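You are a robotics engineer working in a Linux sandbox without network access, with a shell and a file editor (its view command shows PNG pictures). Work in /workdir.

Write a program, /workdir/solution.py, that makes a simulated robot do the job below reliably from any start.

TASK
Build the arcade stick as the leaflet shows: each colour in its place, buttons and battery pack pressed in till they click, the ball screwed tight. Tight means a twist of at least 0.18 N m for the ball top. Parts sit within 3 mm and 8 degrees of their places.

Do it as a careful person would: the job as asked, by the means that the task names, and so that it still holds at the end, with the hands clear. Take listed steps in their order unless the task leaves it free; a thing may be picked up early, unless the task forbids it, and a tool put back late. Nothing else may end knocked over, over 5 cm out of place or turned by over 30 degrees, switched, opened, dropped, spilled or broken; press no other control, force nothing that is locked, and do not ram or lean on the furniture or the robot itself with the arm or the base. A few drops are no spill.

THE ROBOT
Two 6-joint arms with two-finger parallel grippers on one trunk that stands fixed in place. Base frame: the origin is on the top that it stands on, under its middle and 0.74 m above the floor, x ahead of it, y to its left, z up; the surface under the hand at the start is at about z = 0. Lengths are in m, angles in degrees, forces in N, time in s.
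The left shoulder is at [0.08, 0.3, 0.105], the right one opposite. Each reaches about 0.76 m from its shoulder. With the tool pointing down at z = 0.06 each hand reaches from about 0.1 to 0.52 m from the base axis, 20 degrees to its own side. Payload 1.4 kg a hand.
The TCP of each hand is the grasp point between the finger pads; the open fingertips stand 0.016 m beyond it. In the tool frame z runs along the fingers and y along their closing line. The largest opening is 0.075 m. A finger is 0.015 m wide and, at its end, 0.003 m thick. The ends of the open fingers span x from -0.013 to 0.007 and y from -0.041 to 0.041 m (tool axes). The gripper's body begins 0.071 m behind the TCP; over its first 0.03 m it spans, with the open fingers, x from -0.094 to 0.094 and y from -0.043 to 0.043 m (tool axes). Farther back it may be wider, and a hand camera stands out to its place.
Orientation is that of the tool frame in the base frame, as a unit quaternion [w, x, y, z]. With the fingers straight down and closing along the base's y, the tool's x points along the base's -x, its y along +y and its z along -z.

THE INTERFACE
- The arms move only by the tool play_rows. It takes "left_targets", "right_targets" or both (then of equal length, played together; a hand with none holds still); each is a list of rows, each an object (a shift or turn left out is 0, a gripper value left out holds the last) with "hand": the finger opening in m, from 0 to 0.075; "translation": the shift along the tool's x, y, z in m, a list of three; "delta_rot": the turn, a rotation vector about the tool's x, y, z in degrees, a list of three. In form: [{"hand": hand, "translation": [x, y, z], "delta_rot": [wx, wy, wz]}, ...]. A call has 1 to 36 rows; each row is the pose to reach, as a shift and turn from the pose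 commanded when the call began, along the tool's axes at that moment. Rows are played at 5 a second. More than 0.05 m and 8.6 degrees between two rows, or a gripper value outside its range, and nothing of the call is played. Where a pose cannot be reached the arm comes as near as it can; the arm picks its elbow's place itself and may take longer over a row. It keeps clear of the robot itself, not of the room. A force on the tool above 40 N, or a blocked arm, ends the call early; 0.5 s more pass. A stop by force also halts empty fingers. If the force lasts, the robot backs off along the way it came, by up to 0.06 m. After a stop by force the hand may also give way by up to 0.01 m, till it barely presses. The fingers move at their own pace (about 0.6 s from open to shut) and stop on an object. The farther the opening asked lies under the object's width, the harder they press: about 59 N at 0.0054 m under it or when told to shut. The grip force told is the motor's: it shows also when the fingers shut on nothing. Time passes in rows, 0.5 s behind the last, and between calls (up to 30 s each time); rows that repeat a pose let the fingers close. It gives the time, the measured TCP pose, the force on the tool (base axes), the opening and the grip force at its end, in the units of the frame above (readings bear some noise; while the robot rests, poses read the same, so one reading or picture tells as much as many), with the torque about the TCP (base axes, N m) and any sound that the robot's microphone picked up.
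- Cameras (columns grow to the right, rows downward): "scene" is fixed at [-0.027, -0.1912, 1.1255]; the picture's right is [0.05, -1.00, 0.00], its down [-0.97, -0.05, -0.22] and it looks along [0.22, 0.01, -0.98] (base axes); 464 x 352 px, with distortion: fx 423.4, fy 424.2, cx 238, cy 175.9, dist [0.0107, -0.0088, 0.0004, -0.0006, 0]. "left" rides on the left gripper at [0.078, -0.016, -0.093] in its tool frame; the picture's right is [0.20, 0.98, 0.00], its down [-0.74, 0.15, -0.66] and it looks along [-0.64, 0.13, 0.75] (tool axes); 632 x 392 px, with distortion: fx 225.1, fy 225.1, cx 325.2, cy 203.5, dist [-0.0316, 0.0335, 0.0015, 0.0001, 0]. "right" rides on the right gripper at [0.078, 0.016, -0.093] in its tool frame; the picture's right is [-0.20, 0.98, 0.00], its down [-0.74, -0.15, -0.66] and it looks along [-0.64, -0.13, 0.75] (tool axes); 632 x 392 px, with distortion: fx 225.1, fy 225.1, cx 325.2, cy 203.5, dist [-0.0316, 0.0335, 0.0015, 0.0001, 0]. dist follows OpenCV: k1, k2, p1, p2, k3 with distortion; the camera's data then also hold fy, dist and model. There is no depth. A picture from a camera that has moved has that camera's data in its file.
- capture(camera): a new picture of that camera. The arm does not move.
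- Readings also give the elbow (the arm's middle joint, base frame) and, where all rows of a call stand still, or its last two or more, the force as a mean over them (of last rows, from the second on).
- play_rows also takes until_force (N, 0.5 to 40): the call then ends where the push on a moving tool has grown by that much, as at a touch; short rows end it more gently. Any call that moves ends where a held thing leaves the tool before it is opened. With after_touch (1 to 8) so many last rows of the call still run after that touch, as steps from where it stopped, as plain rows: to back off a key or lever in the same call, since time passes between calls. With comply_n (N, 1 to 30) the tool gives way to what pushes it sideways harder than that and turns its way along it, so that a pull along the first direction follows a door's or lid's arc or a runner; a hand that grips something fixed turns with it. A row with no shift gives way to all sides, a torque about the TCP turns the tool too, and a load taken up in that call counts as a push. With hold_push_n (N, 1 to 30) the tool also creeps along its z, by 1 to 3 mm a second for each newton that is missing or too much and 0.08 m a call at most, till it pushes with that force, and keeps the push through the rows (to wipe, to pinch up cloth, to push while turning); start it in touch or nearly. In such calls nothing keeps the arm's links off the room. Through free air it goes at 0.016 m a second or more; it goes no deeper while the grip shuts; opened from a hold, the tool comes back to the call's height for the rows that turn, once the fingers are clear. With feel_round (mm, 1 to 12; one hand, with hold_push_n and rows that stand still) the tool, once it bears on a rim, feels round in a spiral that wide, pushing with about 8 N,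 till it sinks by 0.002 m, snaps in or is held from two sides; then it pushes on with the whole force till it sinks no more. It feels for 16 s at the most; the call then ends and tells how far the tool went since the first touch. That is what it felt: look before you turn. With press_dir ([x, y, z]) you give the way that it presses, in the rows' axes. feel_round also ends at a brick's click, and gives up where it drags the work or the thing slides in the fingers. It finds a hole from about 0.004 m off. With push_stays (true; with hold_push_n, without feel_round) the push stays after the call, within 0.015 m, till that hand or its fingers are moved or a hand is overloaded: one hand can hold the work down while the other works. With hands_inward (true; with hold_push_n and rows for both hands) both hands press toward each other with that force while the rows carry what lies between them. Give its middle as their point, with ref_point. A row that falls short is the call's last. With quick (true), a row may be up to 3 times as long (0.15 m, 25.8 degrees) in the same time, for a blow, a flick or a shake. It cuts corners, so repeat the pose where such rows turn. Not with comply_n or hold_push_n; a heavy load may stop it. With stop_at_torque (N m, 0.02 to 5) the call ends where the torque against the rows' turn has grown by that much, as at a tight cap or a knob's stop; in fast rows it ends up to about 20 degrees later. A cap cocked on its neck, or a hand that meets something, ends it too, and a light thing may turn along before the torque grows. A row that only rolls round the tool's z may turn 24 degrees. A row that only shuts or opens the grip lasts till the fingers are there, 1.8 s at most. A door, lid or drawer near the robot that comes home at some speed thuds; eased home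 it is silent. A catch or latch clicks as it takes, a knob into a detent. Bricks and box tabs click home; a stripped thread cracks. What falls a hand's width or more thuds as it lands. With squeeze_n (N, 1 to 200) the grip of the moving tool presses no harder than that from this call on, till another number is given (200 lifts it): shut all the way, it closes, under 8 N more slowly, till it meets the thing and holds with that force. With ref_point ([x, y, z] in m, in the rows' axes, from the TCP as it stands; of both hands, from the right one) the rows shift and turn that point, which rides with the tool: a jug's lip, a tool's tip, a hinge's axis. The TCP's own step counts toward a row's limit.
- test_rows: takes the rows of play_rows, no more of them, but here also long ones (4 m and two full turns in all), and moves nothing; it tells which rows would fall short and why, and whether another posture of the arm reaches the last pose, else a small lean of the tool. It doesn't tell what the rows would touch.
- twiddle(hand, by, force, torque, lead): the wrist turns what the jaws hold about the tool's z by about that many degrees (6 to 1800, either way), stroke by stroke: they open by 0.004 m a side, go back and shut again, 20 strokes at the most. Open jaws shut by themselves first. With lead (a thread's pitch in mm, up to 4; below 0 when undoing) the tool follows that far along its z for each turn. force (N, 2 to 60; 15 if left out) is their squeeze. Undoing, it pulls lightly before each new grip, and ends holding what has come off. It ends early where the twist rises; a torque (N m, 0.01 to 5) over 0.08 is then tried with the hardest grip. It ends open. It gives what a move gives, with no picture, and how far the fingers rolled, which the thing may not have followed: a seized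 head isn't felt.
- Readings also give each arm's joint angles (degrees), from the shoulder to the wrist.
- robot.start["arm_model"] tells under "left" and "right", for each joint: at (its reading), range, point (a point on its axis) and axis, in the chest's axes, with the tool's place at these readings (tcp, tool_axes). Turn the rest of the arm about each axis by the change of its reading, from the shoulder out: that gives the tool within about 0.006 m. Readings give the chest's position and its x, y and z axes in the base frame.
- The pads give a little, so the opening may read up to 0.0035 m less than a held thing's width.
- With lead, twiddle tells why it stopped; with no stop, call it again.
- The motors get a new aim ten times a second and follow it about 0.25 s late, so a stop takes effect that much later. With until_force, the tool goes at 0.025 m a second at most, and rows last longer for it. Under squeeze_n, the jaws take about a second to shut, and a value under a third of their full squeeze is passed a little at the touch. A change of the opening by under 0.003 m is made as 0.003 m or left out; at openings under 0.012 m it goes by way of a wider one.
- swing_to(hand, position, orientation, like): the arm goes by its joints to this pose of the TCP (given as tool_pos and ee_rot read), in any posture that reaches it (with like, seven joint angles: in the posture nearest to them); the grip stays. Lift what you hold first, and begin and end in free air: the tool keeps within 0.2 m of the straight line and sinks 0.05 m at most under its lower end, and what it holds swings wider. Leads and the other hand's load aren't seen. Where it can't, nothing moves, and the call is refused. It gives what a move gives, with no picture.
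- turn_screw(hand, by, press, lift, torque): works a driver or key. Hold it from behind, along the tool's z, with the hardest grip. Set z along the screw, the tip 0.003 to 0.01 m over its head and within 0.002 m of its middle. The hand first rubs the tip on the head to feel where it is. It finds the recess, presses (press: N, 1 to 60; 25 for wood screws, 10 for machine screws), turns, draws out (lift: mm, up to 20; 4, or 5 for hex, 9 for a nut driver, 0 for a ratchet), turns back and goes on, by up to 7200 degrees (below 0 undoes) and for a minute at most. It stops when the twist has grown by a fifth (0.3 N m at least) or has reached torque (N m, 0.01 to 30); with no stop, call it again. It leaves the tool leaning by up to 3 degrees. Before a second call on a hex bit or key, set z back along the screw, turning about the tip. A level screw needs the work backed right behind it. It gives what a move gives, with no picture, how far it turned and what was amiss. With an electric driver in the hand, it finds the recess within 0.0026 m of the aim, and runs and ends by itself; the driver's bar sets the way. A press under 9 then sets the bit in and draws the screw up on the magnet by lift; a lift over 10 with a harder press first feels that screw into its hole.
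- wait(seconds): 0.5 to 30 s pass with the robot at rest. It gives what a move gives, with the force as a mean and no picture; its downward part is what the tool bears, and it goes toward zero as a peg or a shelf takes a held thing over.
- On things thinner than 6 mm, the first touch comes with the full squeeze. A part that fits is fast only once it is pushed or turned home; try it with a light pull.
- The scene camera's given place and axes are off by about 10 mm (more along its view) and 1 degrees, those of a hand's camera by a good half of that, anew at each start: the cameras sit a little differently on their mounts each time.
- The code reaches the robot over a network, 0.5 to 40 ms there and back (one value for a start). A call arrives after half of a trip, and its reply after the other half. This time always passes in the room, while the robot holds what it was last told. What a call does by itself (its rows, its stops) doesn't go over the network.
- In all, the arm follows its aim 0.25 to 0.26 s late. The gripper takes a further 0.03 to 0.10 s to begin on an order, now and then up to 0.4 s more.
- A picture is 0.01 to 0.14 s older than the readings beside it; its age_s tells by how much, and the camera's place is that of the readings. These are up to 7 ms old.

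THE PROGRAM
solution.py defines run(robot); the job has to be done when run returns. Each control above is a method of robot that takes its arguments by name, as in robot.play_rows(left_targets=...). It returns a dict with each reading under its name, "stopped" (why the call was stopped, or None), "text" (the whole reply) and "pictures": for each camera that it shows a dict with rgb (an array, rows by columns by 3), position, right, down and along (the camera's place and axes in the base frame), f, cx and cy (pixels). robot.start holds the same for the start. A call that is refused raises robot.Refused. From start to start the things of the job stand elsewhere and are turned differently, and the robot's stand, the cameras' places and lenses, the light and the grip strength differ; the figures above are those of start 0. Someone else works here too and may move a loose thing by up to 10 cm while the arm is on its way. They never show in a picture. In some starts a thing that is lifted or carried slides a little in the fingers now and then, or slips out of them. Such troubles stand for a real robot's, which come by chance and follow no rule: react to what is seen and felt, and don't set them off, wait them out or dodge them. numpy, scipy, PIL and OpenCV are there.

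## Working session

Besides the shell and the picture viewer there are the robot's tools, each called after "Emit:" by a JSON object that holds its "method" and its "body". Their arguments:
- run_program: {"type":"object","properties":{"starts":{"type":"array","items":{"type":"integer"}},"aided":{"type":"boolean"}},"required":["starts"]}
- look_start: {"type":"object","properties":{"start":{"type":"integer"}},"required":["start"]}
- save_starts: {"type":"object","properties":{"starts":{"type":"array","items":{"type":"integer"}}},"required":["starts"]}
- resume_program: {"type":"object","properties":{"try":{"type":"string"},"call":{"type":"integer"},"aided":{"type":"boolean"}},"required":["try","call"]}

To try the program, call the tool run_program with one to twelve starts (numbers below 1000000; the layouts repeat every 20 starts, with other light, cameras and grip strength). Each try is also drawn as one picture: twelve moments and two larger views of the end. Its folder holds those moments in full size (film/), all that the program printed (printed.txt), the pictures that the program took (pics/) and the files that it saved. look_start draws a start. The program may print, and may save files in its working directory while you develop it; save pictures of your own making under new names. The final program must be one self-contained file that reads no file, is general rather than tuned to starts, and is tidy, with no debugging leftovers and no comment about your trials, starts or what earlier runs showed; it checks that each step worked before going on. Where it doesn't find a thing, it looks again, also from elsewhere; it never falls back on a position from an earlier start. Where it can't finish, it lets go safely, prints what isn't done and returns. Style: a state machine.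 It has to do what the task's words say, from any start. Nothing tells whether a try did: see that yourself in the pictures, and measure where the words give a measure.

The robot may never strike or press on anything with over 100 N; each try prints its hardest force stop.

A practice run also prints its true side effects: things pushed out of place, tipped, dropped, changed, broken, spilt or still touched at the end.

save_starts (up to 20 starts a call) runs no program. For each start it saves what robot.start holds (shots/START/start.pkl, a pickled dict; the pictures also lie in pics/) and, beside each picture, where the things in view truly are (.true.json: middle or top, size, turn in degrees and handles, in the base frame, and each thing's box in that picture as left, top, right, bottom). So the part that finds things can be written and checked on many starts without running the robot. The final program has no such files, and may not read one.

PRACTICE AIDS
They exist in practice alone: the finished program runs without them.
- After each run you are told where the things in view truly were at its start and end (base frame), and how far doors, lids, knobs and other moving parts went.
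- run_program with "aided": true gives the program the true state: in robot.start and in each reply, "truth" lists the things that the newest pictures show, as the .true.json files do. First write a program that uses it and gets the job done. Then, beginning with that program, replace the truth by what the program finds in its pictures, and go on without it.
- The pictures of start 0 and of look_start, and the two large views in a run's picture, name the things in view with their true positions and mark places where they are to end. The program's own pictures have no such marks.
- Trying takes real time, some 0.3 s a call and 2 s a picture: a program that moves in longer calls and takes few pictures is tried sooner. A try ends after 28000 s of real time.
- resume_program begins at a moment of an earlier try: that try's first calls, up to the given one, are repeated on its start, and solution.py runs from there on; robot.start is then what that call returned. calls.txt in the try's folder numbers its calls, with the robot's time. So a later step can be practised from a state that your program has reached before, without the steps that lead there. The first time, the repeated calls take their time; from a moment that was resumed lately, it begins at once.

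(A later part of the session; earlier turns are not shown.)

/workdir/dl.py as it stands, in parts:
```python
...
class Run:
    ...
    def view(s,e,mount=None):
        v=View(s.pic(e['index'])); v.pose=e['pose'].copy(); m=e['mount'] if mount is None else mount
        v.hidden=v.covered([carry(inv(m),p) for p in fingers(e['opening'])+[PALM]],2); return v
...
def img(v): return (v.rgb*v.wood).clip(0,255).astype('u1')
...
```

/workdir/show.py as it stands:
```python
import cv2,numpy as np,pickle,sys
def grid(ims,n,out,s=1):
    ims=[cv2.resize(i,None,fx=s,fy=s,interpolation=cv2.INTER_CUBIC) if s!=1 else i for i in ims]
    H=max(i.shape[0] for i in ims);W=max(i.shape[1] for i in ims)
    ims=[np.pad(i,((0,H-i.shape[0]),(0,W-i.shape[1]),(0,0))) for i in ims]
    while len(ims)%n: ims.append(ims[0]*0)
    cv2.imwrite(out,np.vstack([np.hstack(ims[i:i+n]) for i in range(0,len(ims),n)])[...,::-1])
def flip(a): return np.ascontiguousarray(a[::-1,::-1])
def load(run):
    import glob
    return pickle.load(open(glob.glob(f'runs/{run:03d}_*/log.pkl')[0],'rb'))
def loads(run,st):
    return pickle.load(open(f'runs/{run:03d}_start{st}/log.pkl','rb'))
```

```bash
cd /workdir; cat runs/011_start10/out.txt
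```

```text
left True
right True
cal True [9.36 2.36 2.24] [-0.68  0.18  0.01  1.61  1.19 -0.47]
cal True [13.36  3.5   0.62] [ 0.43 -0.36  0.2   0.23 -1.32 -0.19]
red button (np.float64(0.78), 2)
yellow button (np.float64(0.68), 3)
green button (np.float64(0.77), 8)
blue button (np.float64(0.73), 2)
orange button (np.float64(0.78), 3)
white button (np.float64(0.8), 3)
purple button (np.float64(0.84), 5)
pink button (np.float64(0.92), 3)
battery pack (np.float64(0.85), 4)
select button (np.float64(1.0), 4)
start button (np.float64(1.0), 4)
dust cover (np.float64(0.61), 6)
sleeve (np.float64(1.0), 5)
ball top (np.float64(1.0), 8)
== red button
  stance right 0.8 -61
  seen [ 0. -0.  0.] 0 0.0
  at [ 0.01 -0.17  0.12 -0.2  -0.12  0.03]
  seen [-3.5  -2.32 -0.01] 2 0.03
  at [-0.49  0.57 -0.1   0.    0.01  0.13]
  shut [0.] 41.5 [-0.52 -0.44  0.    0.   -0.01  0.13]
  held [-0.64 -0.13  0.09  0.01 -0.01  0.13] 2 0.03
  stance right 0.0 54
  held [-1.33 -0.06 -0.03  0.01 -0.05  0.13] 2 0.03
  case [-1.39 -0.2   0.72  0.14  0.24  0.12] 225 0.94 [0.09 0.07 0.12 0.14 0.08 0.05]
  at [-2.43  0.52 -1.46 -0.1  -0.49 -0.22] 5
  held [-2.92 -0.19 -0.15  0.01 -0.08  0.13] 6 0.1
  case [-1.45 -0.46  0.79  0.15  0.22  0.11] 200 0.93 [0.08 0.07 0.13 0.14 0.09 0.06]
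  at [-1.42 -0.05  0.2   0.03 -0.29 -0.08] 5
  z8 [ 0.59 -0.4  -8.7   0.08 -0.14  0.03] aim [ -0.54   0.42 -11.1 ] F [1.4, 2.7, 1.1] op [0.]
  z0 [ 1.12  0.46 -1.01  0.08 -0.14 -0.07] aim [-0.57  0.42 -3.11] F [2.2, 1.5, -0.2] op [0.]
  z-8 [ 0.05  0.51  4.2   0.09 -0.65  0.02] aim [-0.6   0.42  4.88] F [0.8, 1.5, 0.4] op [0.]
  z-16 [-0.74  0.6  10.61  0.14 -1.01  0.02] aim [-0.64  0.42 12.87] F [1.1, 0.7, 0.0] op [0.]
  z-24 [-0.68  0.18 14.01  0.09 -1.16  0.02] aim [-0.67  0.41 20.85] F [1.0, 2.1, 2.6] op [0.]
  z-32 [-0.22  0.96 15.21  0.09 -1.16  0.02] aim [-0.7   0.41 28.84] F [3.0, 1.8, 9.0] op [0.]
  z-40 [ 0.65  0.95 16.63  0.14 -1.52  0.01] aim [-0.74  0.41 36.82] F [1.7, 1.5, 11.7] op [0.]
  eased [ 3.15  0.48 17.71  0.14 -0.75  0.02] aim [ 1.67  0.42 20.38] F [-1.2, -2.0, 0.3] op [0.]
  open [ 4.11  0.76 15.92  0.29 -0.54 -0.23] aim [ 1.67  0.42 20.38] F [-1.4, -2.8, 2.0] op [11.8]
== yellow button
  stance left 20.4 -82
   [110 play_rows] the right upper arm leant on something, up to 13 N
   [111 play_rows] the right upper arm leant on something, up to 23 N
   [112 play_rows] the right upper arm leant on something, up to 23 N
   [114 play_rows] the right upper arm leant on something, up to 22 N
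  seen [ 2.56  1.4  -0.01] 9 0.12
   [116 play_rows] the right upper arm leant on something, up to 20 N
  at [ 0.32 -0.57 -0.9  -0.22  0.32 -0.25]
  seen [-0.55 -1.08  0.2 ] 9 0.13
   [118 play_rows] the right upper arm leant on something, up to 20 N
   [119 play_rows] the right upper arm leant on something, up to 20 N
   [120 play_rows] the right upper arm leant on something, up to 19 N
   [121 play_rows] the right upper arm leant on something, up to 19 N
   [122 play_rows] the right upper arm leant on something, up to 20 N
  at [-0.45  0.78 -0.97 -0.19  0.    0.23]
   [124 play_rows] the right upper arm leant on something, up to 20 N
  shut [0.] 41.6 [ 7.92  0.42  3.65  0.09 -2.04 -0.16]
   [126 play_rows] the right upper arm leant on something, up to 20 N
  held [ 7.92  0.    3.65  0.09 -2.04 -0.16] 0 0.0
  stance left 3.7 -166
   [130 play_rows] the right upper arm leant on something, up to 24 N / hardest press of base, trunk or arm so far: 35 N
  held [ 7.92  0.    3.65  0.09 -2.04 -0.16] 0 0.0
  case [-5.36 -1.28 12.89  7.03 -0.65  1.15] 24 0.09 [0.41 0.51 0.73 0.36 0.44 0.34]
   [132 play_rows] the right upper arm leant on something, up to 22 N / hardest press of base, trunk or arm so far: 35 N
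   [133 play_rows] the right upper arm leant on something, up to 21 N / hardest press of base, trunk or arm so far: 35 N
   [134 play_rows] the right upper arm leant on something, up to 21 N / hardest press of base, trunk or arm so far: 35 N
   [135 play_rows] the right upper arm leant on something, up to 22 N / hardest press of base, trunk or arm so far: 35 N
   [136 play_rows] the right upper arm leant on something, up to 22 N / hardest press of base, trunk or arm so far: 35 N
  at [  5.87  19.64 -21.76  -6.61   0.93  -1.04] 5
  held [ 7.92  0.    3.65  0.09 -2.04 -0.16] 0 0.0
  case [2.31 0.68 3.53 0.18 0.92 2.33] 12 0.05 [1.79 1.12 1.36 1.17 0.79 0.64]
   [138 play_rows] the right upper arm leant on something, up to 21 N / hardest press of base, trunk or arm so far: 35 N
   [139 play_rows] the right upper arm leant on something, up to 20 N / hardest press of base, trunk or arm so far: 35 N
   [140 play_rows] the right upper arm leant on something, up to 20 N / hardest press of base, trunk or arm so far: 35 N
   [141 play_rows] the right upper arm leant on something, up to 20 N / hardest press of base, trunk or arm so far: 35 N
   [142 play_rows] the right upper arm leant on something, up to 21 N / hardest press of base, trunk or arm so far: 35 N
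  at [-14.34  17.28 -32.88  -6.97   0.63   1.94] 5
   [143 play_rows] the right upper arm leant on something, up to 18 N / hardest press of base, trunk or arm so far: 35 N
  z8 [-11.49  20.09 -46.54  -7.56   0.77   1.68] aim [  0.31 -10.82   5.63] F [-2.9, -1.2, 4.6] op [0.]
   [144 play_rows] the right upper arm leant on something, up to 20 N / hardest press of base, trunk or arm so far: 35 N
  z0 [ -9.56  23.47 -41.59  -8.5    0.87   1.41] aim [ -0.07 -10.99  13.61] F [-1.9, -0.1, 5.0] op [0.]
   [145 play_rows] the right upper arm leant on something, up to 21 N / hardest press of base, trunk or arm so far: 37 N
  z-8 [ -9.25  28.53 -38.54 -10.26   1.09   1.33] aim [ -0.45 -11.16  21.59] F [-2.8, -1.1, 5.2] op [0.]
   [146 play_rows] the right upper arm leant on something, up to 22 N / hardest press of base, trunk or arm so far: 37 N / stops so far: 1, the hardest at 44 N / stopped in row 2 (right hand): the force on the tool passed its limit at 44 N (the readings are from after the stop); the commanded pose is now the measured one
   [147 swing_to] the right upper arm leant on something, up to 10 N / hardest press of base, trunk or arm so far: 37 N / stops so far: 1, the hardest at 44 N
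INT stopped in row 2 (right hand): the force on the tool passed its limit at 44 N (the readings are from after the stop); the commanded pose is now the measured one
   [148 play_rows] hardest press of base, trunk or arm so far: 37 N / stops so far: 1, the hardest at 44 N
  open [ -9.68  28.2  -30.2   -9.9    1.03   1.  ] aim [ -7.85  32.84 -36.61] F [-0.5, 0.2, -0.4] op [33.]
   [149 play_rows] hardest press of base, trunk or arm so far: 37 N / stops so far: 1, the hardest at 44 N
== battery pack
no grasp
== select button
   [151 test_rows] right hand would fall short: row 2, 3, 4, 5 (row 2: the arm would meet the other arm; short by 0.173 m and 119.0 degrees; no clear posture reaches the last pose from here; it does with the tool turned by [8.0, -29.0, -3.0] degrees about the base axes)
   [152 test_rows] right hand would fall short: row 2, 3, 4, 5 (row 2: the arm would meet the other arm; short by 0.179 m and 128.0 degrees; no clear posture reaches the last pose from here; it does with the tool turned by [13.0, -27.0, -3.0] degrees about the base axes)
   [153 test_rows] right hand would fall short: row 2, 3, 4, 5 (row 2: the arm would meet the other arm; short by 0.166 m and 109.0 degrees; no clear posture reaches the last pose from here; it does with the tool turned by [23.0, -19.0, -1.0] degrees about the base axes)
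   [154 test_rows] right hand would fall short: row 2, 3, 4, 5 (row 2: the arm would meet the other arm; short by 0.186 m and 138.0 degrees; no clear posture reaches the last pose from here; it does with the tool turned by [18.0, -24.0, -2.0] degrees about the base axes)
   [155 test_rows] right hand would fall short: row 2, 3, 4, 5 (row 2: the arm would meet the other arm; short by 0.152 m and 82.0 degrees; no clear posture reaches the last pose from here; it does with the tool turned by [11.0, -28.0, -3.0] degrees about the base axes)
   [156 test_rows] right hand would fall short: row 2, 3, 4, 5 (row 2: the arm would meet the other arm; short by 0.161 m and 100.0 degrees; no clear posture reaches the last pose from here; it does with the tool turned by [20.0, -23.0, -1.0] degrees about the base axes)
   [157 test_rows] right hand would fall short: row 2, 3, 4, 5 (row 2: the arm would meet the other arm; short by 0.148 m and 66.0 degrees; no clear posture reaches the last pose from here)
   [158 test_rows] right hand would fall short: row 2, 3, 4, 5 (row 2: the arm would meet the other arm; short by 0.15 m and 26.0 degrees; no clear posture reaches the last pose from here)
   [159 test_rows] right hand would fall short: row 2, 3, 4, 5 (row 2: the arm would meet the other arm; short by 0.153 m and 18.0 degrees; no clear posture reaches the last pose from here)
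   [160 test_rows] right hand would fall short: row 2, 3, 4, 5 (row 2: the arm would meet the other arm; short by 0.157 m and 10.0 degrees; no clear posture reaches the last pose from here)
   [161 test_rows] right hand would fall short: row 2, 3, 4, 5 (row 2: the arm would meet the other arm; short by 0.15 m and 74.0 degrees; no clear posture reaches the last pose from here)
   [162 test_rows] right hand would fall short: row 2, 3, 4, 5 (row 2: the arm would meet the other arm; short by 0.16 m and 3.0 degrees; no clear posture reaches the last pose from here)
no grasp
== dust cover
   [163 test_rows] left hand would fall short: row 2, 3, 4, 5 (row 2: joint 4 at its end (1 is at the shoulder); short by 0.328 m and 16.0 degrees; another posture of the arm reaches the last pose)
   [164 test_rows] left hand would fall short: row 2, 3, 4, 5 (row 2: joint 4 at its end (1 is at the shoulder); short by 0.322 m and 23.0 degrees; another posture of the arm reaches the last pose)
   [165 test_rows] left hand would fall short: row 2, 3, 4, 5 (row 2: joint 4 at its end (1 is at the shoulder); short by 0.305 m and 37.0 degrees; another posture of the arm reaches the last pose)
   [166 test_rows] left hand would fall short: row 2, 3, 4, 5 (row 2: joint 4 at its end (1 is at the shoulder); short by 0.315 m and 30.0 degrees; another posture of the arm reaches the last pose)
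   [167 test_rows] left hand would fall short: row 2, 3, 4, 5 (row 2: joint 4 at its end (1 is at the shoulder); short by 0.3 m and 44.0 degrees; another posture of the arm reaches the last pose)
   [168 test_rows] left hand would fall short: row 2, 3, 4, 5 (row 2: joint 4 at its end (1 is at the shoulder); short by 0.295 m and 51.0 degrees; another posture of the arm reaches the last pose)
   [169 test_rows] left hand would fall short: row 2, 3, 4, 5 (row 2: joint 4 at its end (1 is at the shoulder); short by 0.29 m and 59.0 degrees; another posture of the arm reaches the last pose)
   [170 test_rows] left hand would fall short: row 2, 3, 4, 5 (row 2: joint 4 at its end (1 is at the shoulder); short by 0.284 m and 65.0 degrees; another posture of the arm reaches the last pose)
   [171 test_rows] left hand would fall short: row 2, 3, 4, 5 (row 2: joint 4 at its end (1 is at the shoulder); short by 0.281 m and 72.0 degrees; another posture of the arm reaches the last pose)
   [172 test_rows] left hand would fall short: row 2, 3, 4, 5 (row 2: joint 4 at its end (1 is at the shoulder); short by 0.278 m and 79.0 degrees; another posture of the arm reaches the last pose)
   [173 test_rows] left hand would fall short: row 2, 3, 4, 5 (row 2: joint 4 at its end (1 is at the shoulder); short by 0.344 m and 76.0 degrees; another posture of the arm reaches the last pose)
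   [174 test_rows] left hand would fall short: row 2, 3, 4, 5 (row 2: joint 4 at its end (1 is at the shoulder); short by 0.336 m and 84.0 degrees; another posture of the arm reaches the last pose)
no grasp
== sleeve
   [175 test_rows] left hand would fall short: row 2, 3, 4, 5 (row 2: joint 4 at its end (1 is at the shoulder); short by 0.307 m and 123.0 degrees; another posture of the arm reaches the last pose)
   [176 test_rows] left hand would fall short: row 2, 3, 4, 5 (row 2: joint 4 at its end (1 is at the shoulder); short by 0.307 m and 115.0 degrees; another posture of the arm reaches the last pose)
   [177 test_rows] left hand would fall short: row 2, 3, 4, 5 (row 2: joint 4 at its end (1 is at the shoulder); short by 0.309 m and 108.0 degrees; another posture of the arm reaches the last pose)
   [178 test_rows] left hand would fall short: row 2, 3, 4, 5 (row 2: joint 4 at its end (1 is at the shoulder); short by 0.308 m and 131.0 degrees; another posture of the arm reaches the last pose)
   [179 test_rows] left hand would fall short: row 2, 3, 4, 5 (row 2: joint 4 at its end (1 is at the shoulder); short by 0.322 m and 144.0 degrees; another posture of the arm reaches the last pose)
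   [180 test_rows] left hand would fall short: row 2, 3, 4, 5 (row 2: joint 4 at its end (1 is at the shoulder); short by 0.321 m and 134.0 degrees; another posture of the arm reaches the last pose)
   [181 test_rows] left hand would fall short: row 2, 3, 4, 5 (row 2: joint 4 at its end (1 is at the shoulder); short by 0.311 m and 100.0 degrees; another posture of the arm reaches the last pose)
   [182 test_rows] left hand would fall short: row 2, 3, 4, 5 (row 2: joint 4 at its end (1 is at the shoulder); short by 0.315 m and 93.0 degrees; another posture of the arm reaches the last pose)
   [183 test_rows] left hand would fall short: row 2, 3, 4, 5 (row 2: joint 4 at its end (1 is at the shoulder); short by 0.323 m and 125.0 degrees; another posture of the arm reaches the last pose)
   [184 test_rows] left hand would fall short: row 2, 3, 4, 5 (row 2: joint 4 at its end (1 is at the shoulder); short by 0.367 m and 33.0 degrees; another posture of the arm reaches the last pose)
   [185 test_rows] left hand would fall short: row 2, 3, 4, 5 (row 2: joint 4 at its end (1 is at the shoulder); short by 0.319 m and 85.0 degrees; another posture of the arm reaches the last pose)
   [186 test_rows] left hand would fall short: row 2, 3, 4, 5 (row 2: joint 4 at its end (1 is at the shoulder); short by 0.325 m and 78.0 degrees; another posture of the arm reaches the last pose)
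no grasp
== ball top
   [187 test_rows] left hand would fall short: row 2, 3, 4, 5 (row 2: joint 4 at its end (1 is at the shoulder); short by 0.354 m and 25.0 degrees; another posture of the arm reaches the last pose)
   [188 test_rows] left hand would fall short: row 2, 3, 4, 5 (row 2: joint 4 at its end (1 is at the shoulder); short by 0.347 m and 34.0 degrees; another posture of the arm reaches the last pose)
   [189 test_rows] left hand would fall short: row 2, 3, 4, 5 (row 2: joint 4 at its end (1 is at the shoulder); short by 0.34 m and 41.0 degrees; another posture of the arm reaches the last pose)
   [190 test_rows] left hand would fall short: row 2, 3, 4, 5 (row 2: joint 4 at its end (1 is at the shoulder); short by 0.333 m and 48.0 degrees; another posture of the arm reaches the last pose)
   [191 test_rows] left hand would fall short: row 2, 3, 4, 5 (row 2: joint 4 at its end (1 is at the shoulder); short by 0.327 m and 56.0 degrees; another posture of the arm reaches the last pose)
   [192 test_rows] left hand would fall short: row 2, 3, 4, 5 (row 2: joint 4 at its end (1 is at the shoulder); short by 0.321 m and 63.0 degrees; another posture of the arm reaches the last pose)
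   [193 test_rows] left hand would fall short: row 2, 3, 4, 5 (row 2: joint 4 at its end (1 is at the shoulder); short by 0.313 m and 70.0 degrees; another posture of the arm reaches the last pose)
   [194 test_rows] left hand would fall short: row 2, 3, 4, 5 (row 2: joint 4 at its end (1 is at the shoulder); short by 0.33 m and 108.0 degrees; another posture of the arm reaches the last pose)
   [195 test_rows] left hand would fall short: row 2, 3, 4, 5 (row 2: joint 4 at its end (1 is at the shoulder); short by 0.309 m and 78.0 degrees; another posture of the arm reaches the last pose)
   [196 test_rows] left hand would fall short: row 2, 3, 4, 5 (row 2: joint 4 at its end (1 is at the shoulder); short by 0.307 m and 85.0 degrees; another posture of the arm reaches the last pose)
   [197 test_rows] left hand would fall short: row 2, 3, 4, 5 (row 2: joint 4 at its end (1 is at the shoulder); short by 0.326 m and 116.0 degrees; another posture of the arm reaches the last pose)
   [198 test_rows] left hand would fall short: row 2, 3, 4, 5 (row 2: joint 4 at its end (1 is at the shoulder); short by 0.323 m and 124.0 degrees; another posture of the arm reaches the last pose)
no grasp
   [200 play_rows] hardest press of base, trunk or arm so far: 37 N / stops so far: 1, the hardest at 44 N
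   [201 play_rows] hardest press of base, trunk or arm so far: 37 N / stops so far: 1, the hardest at 44 N
   [202 play_rows] hardest press of base, trunk or arm so far: 37 N / stops so far: 1, the hardest at 44 N
END calls 202 pics 38 real 179 sim 220.3
```

View /workdir/runs/011_start10/film.png

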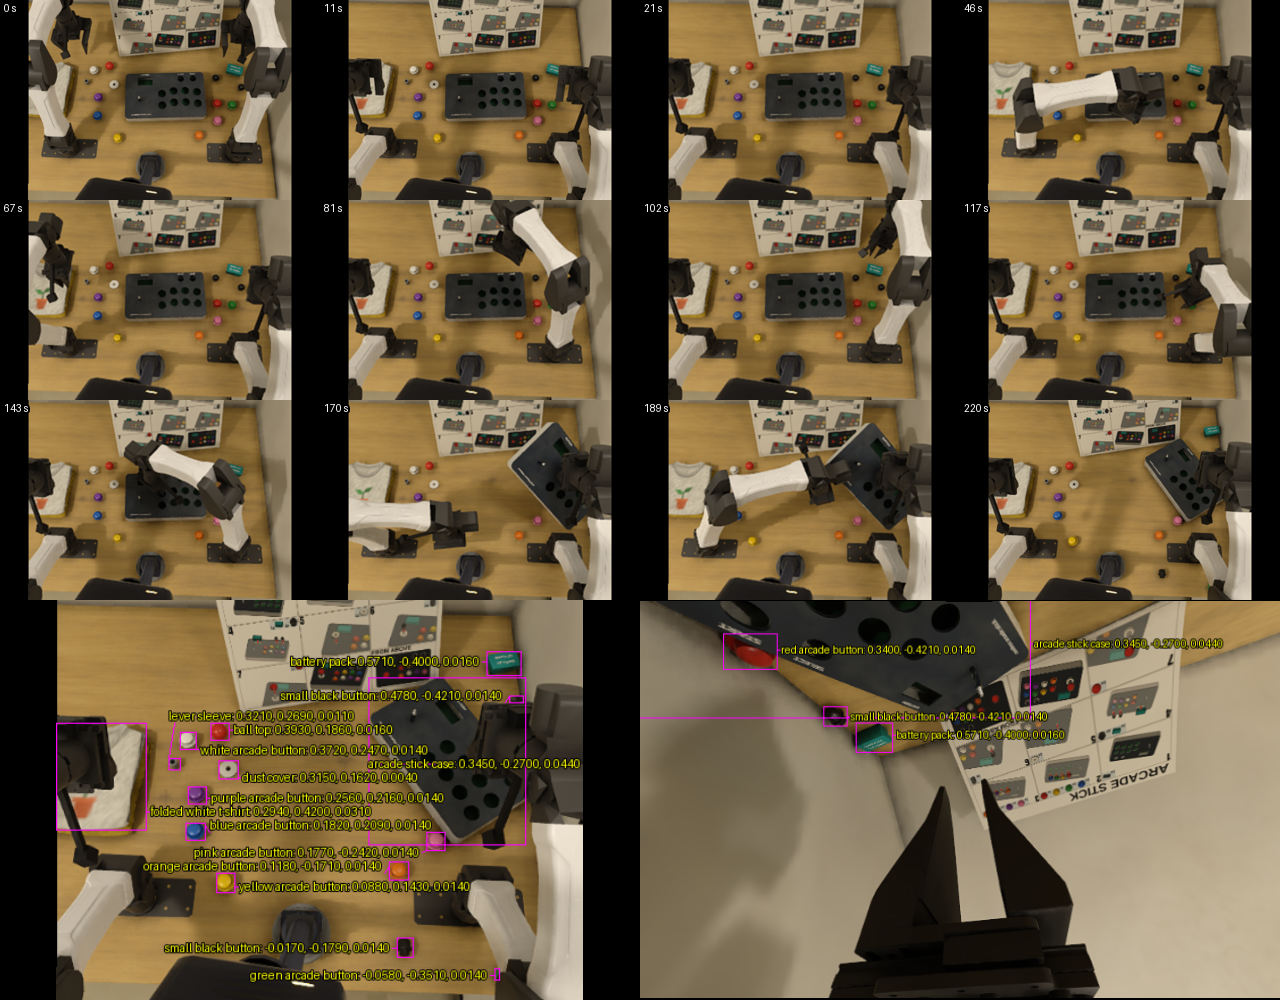

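```bash
cd /workdir; python - <<'E'
from dl import *
r=Run(11,10)
last={}
for e in r.L:
    if e['call']=='follow' and e['n']>55 and e['n']<131: print(e['n'],e['h'],e['who'],e['rows'],e['q0'].round(0),'->',e['q'].round(0))
    if 'r' in e and e['r'].get('truth'):
        for t in e['r']['truth']:
            if t['name'] in last and 'small' not in t['name'] and np.hypot(*(np.array(t['centre'])-last[t['name']])[:2])>.003: print('MOVED',e['n'],t['name'],last[t['name']],t['centre'])
            last[t['name']]=t['centre']
E
```

```text
56 right visit 23 [  60.    3.   98.   79.   92. -104.] -> [45.  2. 98. 80. 91.  0.]
59 right visit 12 [45.  2. 98. 80. 91.  0.] -> [-1. 20. 77. 83. 92. 35.]
62 right visit 9 [-1. 20. 77. 83. 92. 35.] -> [-0. 35. 55. 84. 91.  0.]
MOVED 66 red arcade button [0.245, -0.243, 0.014] [0.309, -0.265, 0.014]
66 right pick 20 [-0. 35. 55. 84. 91.  0.] -> [  5. -13. 125.  68.  91.  67.]
68 right settle 4 [  5. -13. 125.  68.  91.  67.] -> [  5. -11. 133.  58.  91.  67.]
69 right settle 1 [  5. -11. 133.  58.  91.  67.] -> [  5. -11. 133.  59.  91.  67.]
70 right settle 1 [  5. -11. 133.  59.  91.  67.] -> [  5. -12. 133.  59.  91.  67.]
71 right settle 1 [  5. -12. 133.  59.  91.  67.] -> [  5. -11. 132.  59.  91.  66.]
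72 right settle 1 [  5. -11. 132.  59.  91.  66.] -> [  5. -12. 133.  58.  91.  67.]
74 right settle 2 [  5. -12. 133.  58.  91.  67.] -> [  5. -11. 135.  56.  91.  66.]
75 right settle 1 [  5. -11. 135.  56.  91.  66.] -> [  5. -11. 135.  56.  91.  66.]
79 right pick 4 [  5. -11. 135.  56.  91.  66.] -> [  4. -14. 128.  66.  91.  66.]
83 right bring 23 [  4. -14. 128.  66.  91.  66.] -> [53. 25. 80. 75. 91. -0.]
85 right settle 2 [53. 25. 80. 75. 91. -0.] -> [53. 25. 82. 72. 91. -1.]
86 right settle 1 [53. 25. 82. 72. 91. -1.] -> [53. 25. 83. 72. 91. -0.]
87 right settle 1 [53. 25. 83. 72. 91. -0.] -> [53. 25. 82. 72. 91. -0.]
88 right settle 1 [53. 25. 82. 72. 91. -0.] -> [53. 25. 82. 72. 91. -0.]
89 right settle 1 [53. 25. 82. 72. 91. -0.] -> [53. 25. 82. 72. 91. -0.]
91 right settle 1 [53. 25. 82. 72. 91. -0.] -> [53. 25. 82. 73. 91. -0.]
92 right settle 1 [53. 25. 82. 73. 91. -0.] -> [53. 25. 82. 72. 91. -0.]
93 right settle 1 [53. 25. 82. 72. 91. -0.] -> [53. 25. 83. 72. 91. -0.]
94 right settle 1 [53. 25. 83. 72. 91. -0.] -> [53. 25. 82. 72. 91. -0.]
95 right settle 1 [53. 25. 82. 72. 91. -0.] -> [53. 25. 82. 72. 91. -0.]
104 right experiment 1 [54. 25. 91. 62. 91. -0.] -> [53. 25. 91. 63. 91. -0.]
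MOVED 106 arcade stick case [0.263, -0.042, 0.044] [0.274, -0.027, 0.065]
106 right experiment 6 [54. 25. 91. 63. 92. -0.] -> [53. 29. 79. 72. 91. -0.]
MOVED 110 arcade stick case [0.274, -0.027, 0.065] [0.292, -0.273, 0.12]
110 right park 19 [53. 29. 79. 72. 91. -0.] -> [  3.  -7. 109.  68.  84.  -2.]
MOVED 111 arcade stick case [0.292, -0.273, 0.12] [0.242, -0.275, 0.241]
111 right park 8 [  3.  -7. 109.  68.  84.  -2.] -> [  1. -43. 110.  67.  81.  -3.]
112 left travel 8 [ -0. -45. 107.  77.  89.  -0.] -> [  0. -10. 109.  80.  90.   1.]
114 left pick 24 [  0. -10. 109.  80.  90.   1.] -> [ 84.  -7. 121.  65.  88.   2.]
116 left settle 4 [ 84.  -7. 121.  65.  88.   2.] -> [ 83.  -5. 128.  56.  89.   1.]
118 left settle 2 [ 83.  -5. 128.  56.  89.   1.] -> [ 82.  -4. 129.  53.  89.   0.]
119 left settle 1 [ 82.  -4. 129.  53.  89.   0.] -> [ 82.  -4. 129.  53.  89.   0.]
120 left settle 1 [ 82.  -4. 129.  53.  89.   0.] -> [ 83.  -4. 129.  53.  89.   0.]
121 left settle 1 [ 83.  -4. 129.  53.  89.   0.] -> [ 83.  -4. 129.  53.  89.   0.]
122 left settle 1 [ 83.  -4. 129.  53.  89.   0.] -> [ 83.  -4. 129.  53.  89.   0.]
MOVED 124 yellow arcade button [0.1, 0.126, 0.016] [0.088, 0.143, 0.014]
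126 left pick 4 [ 83.  -3. 130.  54.  89.   1.] -> [ 83.  -6. 124.  63.  88.   1.]
MOVED 130 arcade stick case [0.241, -0.275, 0.242] [0.245, -0.272, 0.237]
130 left bring 30 [ 83.  -6. 124.  63.  88.   1.] -> [  66.   30.   65.   74.   91. -100.]
MOVED 146 arcade stick case [0.249, -0.27, 0.229] [0.258, -0.27, 0.216]
MOVED 147 arcade stick case [0.258, -0.27, 0.216] [0.349, -0.27, 0.058]
MOVED 147 red arcade button [0.309, -0.265, 0.014] [0.328, -0.409, 0.016]
MOVED 147 green arcade button [0.241, -0.299, 0.014] [0.196, -0.345, 0.015]
MOVED 147 battery pack [0.386, -0.316, 0.016] [0.558, -0.394, 0.016]
MOVED 147 leaflet [0.566, -0.042, 0.133] [0.578, -0.039, 0.133]
MOVED 148 arcade stick case [0.349, -0.27, 0.058] [0.345, -0.27, 0.044]
MOVED 148 red arcade button [0.328, -0.409, 0.016] [0.34, -0.421, 0.014]
MOVED 148 green arcade button [0.196, -0.345, 0.015] [-0.058, -0.351, 0.014]
MOVED 148 battery pack [0.558, -0.394, 0.016] [0.571, -0.4, 0.016]
```

```bash
cd /workdir; sed -n '19,$p' runs/011_start6/out.txt | grep -v test_rows | cut -c1-330 | head -150
```

```text
== red button
  stance right 1.9 -100
  seen [-2.65  1.27 -1.09] 56 0.71
  at [ 0.01  0.08  0.42  0.06  0.01 -0.03]
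  seen [ 0.46  0.11 -0.41] 38 0.55
  at [-0.07  0.21  0.33 -0.1   0.02 -0.19]
  shut [32.3] 54.9 [-0.4   0.08  0.83  0.2   0.17 -0.03]
  held [ 0.8  -0.31  0.34  0.21 -0.13 -0.03] 27 0.57
  stance right 0.0 43
  held [ 0.94 -0.27  0.27  0.24 -0.65 -0.03] 37 0.74
  case [-0.72 -1.1   0.34  0.13  0.08  0.07] 239 0.92 [0.08 0.07 0.12 0.13 0.07 0.05]
  at [-1.66  0.53 -0.42  0.13 -0.36 -0.02] 5
  held [ 0.96 -0.37  0.26  0.22 -0.52 -0.03] 23 0.49
  case [-0.81 -1.16  0.47  0.23 -0.16  0.05] 222 0.92 [0.08 0.07 0.12 0.13 0.08 0.05]
  at [-0.09 -0.83 -0.22 -0.2   0.1   0.09] 5
  z8 [ -1.34  -0.4  -14.83  -0.18  -0.27   0.1 ] aim [ -2.03  -0.23 -15.  ] F [2.1, 2.1, 1.2] op [32.3]
  z0 [-0.91 -0.27 -6.82 -0.18 -0.27  0.1 ] aim [-2.24 -0.16 -6.99] F [1.6, 1.0, 0.9] op [32.3]
  z-8 [-1.17 -0.57 -1.22 -0.16 -0.63  0.1 ] aim [-2.46 -0.08  1.03] F [0.6, 1.2, 1.0] op [32.3]
  z-16 [-1.11 -0.34  0.97 -0.12 -0.74  0.1 ] aim [-2.67 -0.01  9.05] F [1.9, 1.3, 6.9] op [32.3]
   [103 play_rows] heard: snap
  z-24 [-1.34 -0.82  2.29 -0.33 -0.82  0.21] aim [-2.88  0.06 17.07] F [4.0, 3.1, 9.4] op [32.3]
  z-32 [-1.27 -0.75  2.79 -0.37 -1.33  0.22] aim [-3.09  0.14 25.1 ] F [2.8, 2.0, 12.8] op [32.3]
  z-40 [-0.99 -0.61  3.29 -0.35 -1.69  0.22] aim [-3.3   0.21 33.13] F [2.6, 1.2, 17.4] op [32.3]
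  eased [-0.71 -0.91  2.19 -0.5  -1.62  0.12] aim [-0.13 -0.09  6.98] F [-0.8, -2.7, 1.0] op [32.3]
  open [-0.55 -0.2   2.7  -0.59 -1.41 -0.04] aim [-0.13 -0.09  6.98] F [-1.4, -1.8, 1.0] op [33.7]
== yellow button
  stance right 1.8 -21
  seen [ 1.03  2.51 -1.01] 62 0.81
  at [ 0.64 -0.47 -0.19  0.12 -0.19 -0.19]
  seen [ 2.03 -0.34  1.22] 46 0.66
  at [ 0.58  1.57 -0.56 -0.41  0.02 -0.07]
  shut [32.3] 54.8 [ 0.52 -0.53 -1.18 -0.12  0.26 -0.07]
  held [ 0.35 -0.58 -0.66 -0.1   0.12 -0.07] 37 0.73
  stance right 0.0 43
  held [ 0.9  -0.78 -1.09 -0.1  -0.27 -0.08] 30 0.59
  case [ 0.27 -0.39 -0.61 -0.02 -0.16 -0.27] 231 0.91 [0.08 0.08 0.12 0.15 0.09 0.05]
  at [ 0.35  0.15  0.61 -0.32  0.04  0.08] 2
  held [ 1.02 -0.8  -0.95 -0.1  -0.23 -0.08] 28 0.54
  case [-0.02 -0.16 -0.44  0.07 -0.2  -0.19] 221 0.9 [0.08 0.07 0.11 0.13 0.08 0.05]
  at [ 0.89  0.8   0.1  -0.1   0.19 -0.21] 5
  z8 [ -0.03   0.72 -13.5   -0.08  -0.17  -0.2 ] aim [ -0.5    2.65 -13.29] F [1.5, 1.6, 1.5] op [32.3]
  z0 [-0.4   0.95 -9.8  -0.05 -0.53 -0.2 ] aim [-0.65  2.65 -5.28] F [2.6, 1.7, 4.8] op [32.3]
  z-8 [-0.26  0.8  -9.39 -0.12 -0.68 -0.2 ] aim [-0.8   2.65  2.73] F [2.5, 1.4, 10.6] op [32.3]
  z-16 [-0.2   0.87 -8.9   0.05 -1.11 -0.2 ] aim [-0.95  2.65 10.75] F [3.2, 2.2, 13.1] op [32.3]
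  z-24 [ 0.08  0.72 -8.51  0.05 -1.72 -0.19] aim [-1.09  2.66 18.77] F [2.4, 2.2, 17.3] op [32.3]
  z-32 [ 0.52  1.42 -8.11  0.05 -2.34 -0.22] aim [-1.24  2.66 26.78] F [1.8, 1.1, 20.6] op [32.3]
  z-40 [-6.13  1.01  1.88  0.17 -3.9  -0.32] aim [-1.38  2.66 34.8 ] F [0.8, -0.3, 15.6] op [32.3]
  eased [-6.05  1.08  0.38  0.11 -4.04 -0.31] aim [-5.48  2.34  5.2 ] F [-0.8, -2.8, 1.7] op [32.3]
  open [-6.05  1.08  0.38  0.11 -4.04 -0.31] aim [-5.48  2.34  5.2 ] F [-0.8, -0.9, -0.2] op [33.3]
== battery pack
no grasp
== select button
  stance right 18.7 -1
  seen [-1.22 -1.62 -3.13] 44 0.69
  at [ 1.43  1.26  0.16 -0.15  0.22 -0.14]
  seen [ 1.45  1.95 -1.21] 29 0.47
  at [ 1.41  0.33  0.15 -0.04  0.33  0.09]
  shut [26.1] 54.9 [ 0.48 -0.45 -0.75 -0.16 -0.1   0.21]
  held [ 2.04 -0.78 -0.44 -0.13 -0.27  0.21] 27 0.73
  stance right 0.1 23
  held [ 2.17 -1.12 -0.46 -0.14 -0.48  0.2 ] 19 0.5
  case [ 0.08 -1.7  -1.34  0.02 -0.46  0.21] 236 0.94 [0.09 0.08 0.15 0.16 0.08 0.05]
  at [ 1.96 -0.87  1.39  0.3   0.41 -0.02] 5
  held [ 2.25 -0.75 -0.58 -0.14 -0.35  0.21] 15 0.39
  case [ 1.41 -1.15 -0.92 -0.17 -0.52 -0.02] 213 0.89 [0.09 0.08 0.13 0.14 0.07 0.05]
  at [-2.36 -0.17 -0.68  0.04 -0.55  0.24] 5
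  z8 [ -5.98   0.21 -14.23  -0.    -1.5    0.25] aim [ -5.84   0.91 -13.02] F [1.2, 1.6, 0.8] op [26.1]
  z0 [-4.92 -0.23 -7.01 -0.03 -1.38  0.25] aim [-6.1   0.95 -5.01] F [1.0, 0.6, 1.1] op [26.1]
  z-8 [-4.83 -0.21  0.49 -0.07 -1.74  0.25] aim [-6.36  1.    3.  ] F [2.0, 1.1, 0.7] op [26.1]
  z-16 [-5.14 -0.09  3.39 -0.07 -1.74  0.25] aim [-6.62  1.04 11.01] F [1.5, 0.7, 6.1] op [26.1]
  z-24 [-4.99  0.3   3.69 -0.2  -2.24  0.26] aim [-6.87  1.09 19.03] F [1.7, 2.0, 9.8] op [26.1]
  z-32 [-4.74  0.2   3.99 -0.13 -2.57  0.26] aim [-7.13  1.13 27.05] F [3.2, 2.2, 14.8] op [26.1]
  z-40 [-4.67  0.01  4.39 -0.24 -3.18  0.27] aim [-7.38  1.18 35.07] F [2.0, 1.5, 17.0] op [26.1]
  eased [-3.68 -0.46  2.81 -0.26 -3.07  0.26] aim [-3.83  0.8   7.94] F [-2.5, 0.1, -0.1] op [26.1]
  open [-3.91 -0.67  3.02 -0.4  -2.98  0.49] aim [-3.83  0.8   7.94] F [-3.2, -0.4, 0.9] op [27.4]
== dust cover
  stance left 0.1 -22
  seen [-0.94  1.29 -1.16] 52 0.83
  at [ 0.64  0.22  1.3   0.1  -0.09 -0.02]
  seen [0.65 0.88 0.75] 56 0.89
  at [ 1.96  0.41 -0.28  0.05  0.28 -0.02]
  shut [34.3] 54.7 [ 1.75 -0.73 -0.17  0.05 -0.28 -0.02]
  held [ 1.61  0.21 -0.17  0.05 -0.17 -0.02] 32 0.89
  stance left 32.7 -157
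  held [ 1.45  0.13  0.11  0.06 -0.29 -0.02] 34 0.97
  case [ 0.42  0.9  -1.73  0.28  0.25 -0.2 ] 263 0.91 [0.14 0.08 0.17 0.16 0.08 0.06]
  at [ 0.31  0.08  0.26 -0.1  -0.08 -0.1 ] 3
  held [ 1.49  0.15  0.    0.06 -0.24 -0.02] 30 0.86
  case [-0.02  1.17 -1.1   0.11  0.26  0.07] 259 0.93 [0.13 0.08 0.15 0.14 0.08 0.06]
  at [ 0.17  1.27  0.13 -0.24  0.29  0.28] 5
  z30 [  0.41   0.71 -29.83  -0.31   0.04  -0.19] aim [  0.35   0.02 -24.7 ] F [0.5, -0.2, 0.9] op [34.3]
  z0 [-0.03  1.22 -1.22 -0.04 -0.14 -0.06] aim [0.16 0.78 5.05] F [-0.3, -0.6, 1.4] op [34.3]
  z-4 [ 0.68  1.09  0.11 -0.31  0.04 -0.07] aim [ 2.56 -1.    9.6 ] F [0.6, -2.3, 6.9] op [34.3]
  eased [ 0.94  0.75 -0.19 -0.31  0.04 -0.07] aim [2.91 0.46 0.71] F [-0.6, 0.9, -0.2] op [34.3]
  open [ 1.29  0.7  -0.17 -0.11  0.2  -0.07] aim [2.91 0.46 0.71] F [-1.8, 2.3, 0.2] op [45.2]
== sleeve
  stance left 0.2 -17
  seen [ 0.25  2.66 -0.57] 79 0.98
  at [ 0.32 -0.03  1.23 -0.08  0.26  0.12]
  seen [ 0.52 -0.59 -0.5 ] 76 0.94
  at [ 0.59 -0.13  0.11  0.18 -0.37 -0.36]
  shut [15.8] 55.4 [ 0.91  0.16  1.57  0.12  0.01 -0.35]
  held [ 1.19  0.36  1.15  0.12 -0.29 -0.36] 21 1.0
  stance left 11.7 -167
  held [ 1.16  0.51  1.01  0.11 -0.4  -0.36] 7 0.35
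  case [ 0.8   1.09 -0.96  0.12  0.1  -0.14] 327 0.92 [0.12 0.07 0.15 0.13 0.08 0.05]
  at [ 0.48  0.59 -0.26 -0.1   0.22 -0.03] 5
  held [ 0.11  0.24  0.94  0.12 -0.32 -0.36] 5 0.23
  case [ 0.67  1.29 -0.75  0.17  0.17 -0.15] 328 0.96 [0.11 0.07 0.14 0.13 0.07 0.05]
  at [-0.38  0.04  0.69  0.21  0.07  0.08] 5
  z22 [  0.12  -0.31 -23.78  -0.25   0.14  -0.05] aim [  0.36   0.2  -25.08] F [1.2, -2.8, 0.3] op [15.8]
  z0 [-0.38 -0.55  0.54  0.02 -0.18 -0.05] aim [-0.01  0.03  5.6 ] F [-1.0, 0.6, 0.9] op [15.8]
  z-4 [-1.31  0.52  1.35 -0.15  0.15  0.18] aim [0.05 1.03 8.39] F [-0.5, -0.2, 4.5] op [15.8]
  eased [-1.28  0.01  1.19 -0.02  0.05  0.19] aim [-0.27  0.04  3.59] F [-1.2, 1.6, 0.1] op [15.8]
  open [-1.18  0.03  1.18 -0.01  0.05  0.3 ] aim [-0.27  0.04  3.59] F [-1.1, 1.5, -1.2] op [25.7]
== ball top
  stance left 0.3 11
  seen [ 1.61  4.34 -4.88] 66 1.0
  at [ 0.51 -0.37  0.18 -0.07  0.02  0.07]
  seen [ 0.48  0.35 -0.28] 71 1.0
  at [ 1.82  0.49 -1.82 -0.09  0.24 -0.15]
  shut [32.7] 54.3 [ 1.07 -1.24 -1.52 -0.21 -0.24 -0.16]
  held [ 0.91  0.53  0.42 -0.24 -0.24 -0.15] 33 0.97
  stance left 5.2 63
  held [ 0.24  0.36  1.32 -0.23 -0.3  -0.15] 34 1.0
  case [ 1.26 -1.37 -1.47 -0.52 -0.11 -0.25] 130 0.98 [0.12 0.17 0.39 0.21 0.23 0.11]
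  at [-2.02  1.59  2.05 -0.41 -0.34 -0.2 ] 5
  held [ 0.29  0.52  1.29 -0.23 -0.28 -0.16] 34 1.0
  case [-0.7  -0.13 -1.92 -0.59  0.04  0.06] 119 0.94 [0.12 0.16 0.37 0.19 0.22 0.1 ]
  at [-1.61 -0.27 -1.46 -0.01 -0.05  0.11] 5
  z8 [ -1.19  -1.3  -14.4    0.28   0.12   0.11] aim [ -0.93  -0.04 -15.6 ] F [0.9, -1.1, 0.4] op [32.3]
  z4 [-1.82  0.81 -9.02 -0.17 -0.02  0.12] aim [ -0.94  -0.21 -10.6 ] F [1.4, -0.9, 0.0] op [32.3]
  z0 [-1.62 -0.83 -4.7   0.28  0.12  0.11] aim [-0.96 -0.36 -5.6 ] F [1.1, -2.1, 0.3] op [32.3]
   [319 twiddle] fingers rolled: 213.0 / strokes: 5
  tw [   2.76    2.05   18.8    -1.27    1.04 -122.15] aim [-0.96 -0.36 -5.6 ] F [1.2, -1.7, 0.7] op [74.9]
   [321 twiddle] fingers rolled: 31.0 / strokes: 3
  tw [   4.96    3.89   28.05   -1.28    1.42 -139.07] aim [-0.96 -0.36 -5.6 ] F [1.0, -1.3, 1.8] op [74.6]
   [323 twiddle] fingers rolled: 3.0 / strokes: 3
  tw [   4.82    5.49   30.14   -1.06    2.31 -121.35] aim [-0.96 -0.36 -5.6 ] F [0.9, -1.6, 0.7] op [74.6]
  eased [   5.01    5.63   30.01   -1.02    2.5  -121.35] aim [ 4.46  5.66 27.49] F [-0.7, 0.9, -0.8] op [74.6]
  open [   4.83    5.49   30.     -1.02    2.5  -121.35] aim [ 4.46  5.66 27.49] F [0.5, -0.1, -0.9] op [43.6]
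Traceback (most recent call last):
  File "solution.py", line 1172, in run
    try: _run(p)
         ~~~~^^^
  File "solution.py", line 1133, in experiment
    a.grip(kind.width+.009); state(robot,a,goal,'open'); a.glide(shift(z=.045)@goal); a.look(); part.done=True
                                                         ~~~~~~~^^^^^^^^^^^^^^^^^^^^
  File "solution.py", line 730, in glide
    return self.follow(self.line(tool, pace), hand, **options)
```

```bash
cd /workdir; python - <<'E'
from dl import *
r=Run(11,6)
last={}
for e in r.L:
    if 'r' in e and e['r'].get('truth'):
        for t in e['r']['truth']:
            if t['name'] in last and t['name']=='arcade stick case' and np.hypot(*(np.array(t['centre'])-last[t['name']])[:2])>.001: print('MOVED',e['n'],e['call'],t['name'],last[t['name']],t['centre'])
            last[t['name']]=t['centre']
    if e['call']=='twiddle': print({k:v for k,v in e['r'].items() if k not in('truth','text') and not k.startswith(('right','chest'))})
L=[e for e in r.looks if e['who'] in('pick','bring','experiment')]
print([(i,e['who'],e['n']) for i,e in enumerate(L)])
ims=[flip(img(r.view(e))[60:260,200:450]) for e in L]
grid([ims[i] for i in (0,1,2,4,6,8, 18,19,20,22,24,26)],4,'v/a.png',1.6)
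E
```

```text
MOVED 24 play_rows arcade stick case [0.252, -0.027, 0.044] [0.292, -0.071, 0.044]
MOVED 319 twiddle arcade stick case [0.292, -0.071, 0.044] [0.293, -0.071, 0.044]
{'stopped': None, 'time_s': 464.5, 'left_tool_pos': [0.281, 0.0343, 0.0728], 'left_ee_rot': [0.005, 0.997, 0.067, -0.038], 'left_ft_force': [1.2, -1.7, 0.7], 'left_mean force': [0.77, -1.09, 0.65], 'left_wrist_torque': [0.01, 0.04, -0.03], 'left_opening': 0.0749, 'left_finger_force': 0.1, 'left_joint angles': [54.7, 13.9, 0.0, 100.2, 67.6, 86.0, -117.6], 'left_elbow': [0.1079, 0.232, 0.3611], 'fingers rolled': 213.0, 'strokes': 5}
MOVED 321 twiddle arcade stick case [0.293, -0.071, 0.044] [0.292, -0.071, 0.044]
{'stopped': None, 'time_s': 541.2, 'left_tool_pos': [0.278, 0.0333, 0.0639], 'left_ee_rot': [0.001, 0.977, 0.213, -0.035], 'left_ft_force': [1.0, -1.3, 1.8], 'left_mean force': [0.85, -1.31, 0.87], 'left_wrist_torque': [0.02, -0.01, 0.03], 'left_opening': 0.0746, 'left_finger_force': 0.0, 'left_joint angles': [56.1, 16.4, 0.0, 99.2, 65.8, 86.3, -99.3], 'left_elbow': [0.1131, 0.221, 0.358], 'fingers rolled': 31.0, 'strokes': 3}
{'stopped': None, 'time_s': 612.2, 'left_tool_pos': [0.2769, 0.0341, 0.0613], 'left_ee_rot': [0.012, 0.998, 0.06, -0.032], 'left_ft_force': [0.9, -1.6, 0.7], 'left_mean force': [0.47, -1.0, 0.44], 'left_wrist_torque': [0.04, -0.01, 0.0], 'left_opening': 0.0746, 'left_finger_force': 0.1, 'left_joint angles': [55.4, 12.9, 0.0, 104.2, 63.5, 86.1, -117.8], 'left_elbow': [0.1052, 0.235, 0.362], 'fingers rolled': 3.0, 'strokes': 3}
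[(0, 'pick', 71), (1, 'pick', 73), (2, 'pick', 78), (3, 'pick', 80), (4, 'pick', 82), (5, 'bring', 87), (6, 'bring', 93), (7, 'experiment', 106), (8, 'experiment', 110), (9, 'pick', 114), (10, 'pick', 118), (11, 'pick', 124), (12, 'pick', 126), (13, 'pick', 128), (14, 'bring', 132), (15, 'bring', 135), (16, 'experiment', 148), (17, 'experiment', 152), (18, 'pick', 156), (19, 'pick', 162), (20, 'pick', 168), (21, 'pick', 170), (22, 'pick', 172), (23, 'bring', 176), (24, 'bring', 182), (25, 'experiment', 195), (26, 'experiment', 199), (27, 'pick', 207), (28, 'pick', 212), (29, 'pick', 218), (30, 'pick', 220), (31, 'pick', 222), (32, 'bring', 227), (33, 'bring', 231), (34, 'experiment', 240), (35, 'experiment', 244), (36, 'pick', 249), (37, 'pick', 252), (38, 'pick', 254), (39, 'pick', 256), (40, 'pick', 258), (41, 'bring', 263), (42, 'bring', 269), (43, 'experiment', 278), (44, 'experiment', 282), (45, 'pick', 287), (46, 'pick', 289), (47, 'pick', 295), (48, 'pick', 297), (49, 'pick', 299), (50, 'bring', 303), (51, 'bring', 309), (52, 'experiment', 318), (53, 'experiment', 320), (54, 'experiment', 322), (55, 'experiment', 324), (56, 'experiment', 326)]
```

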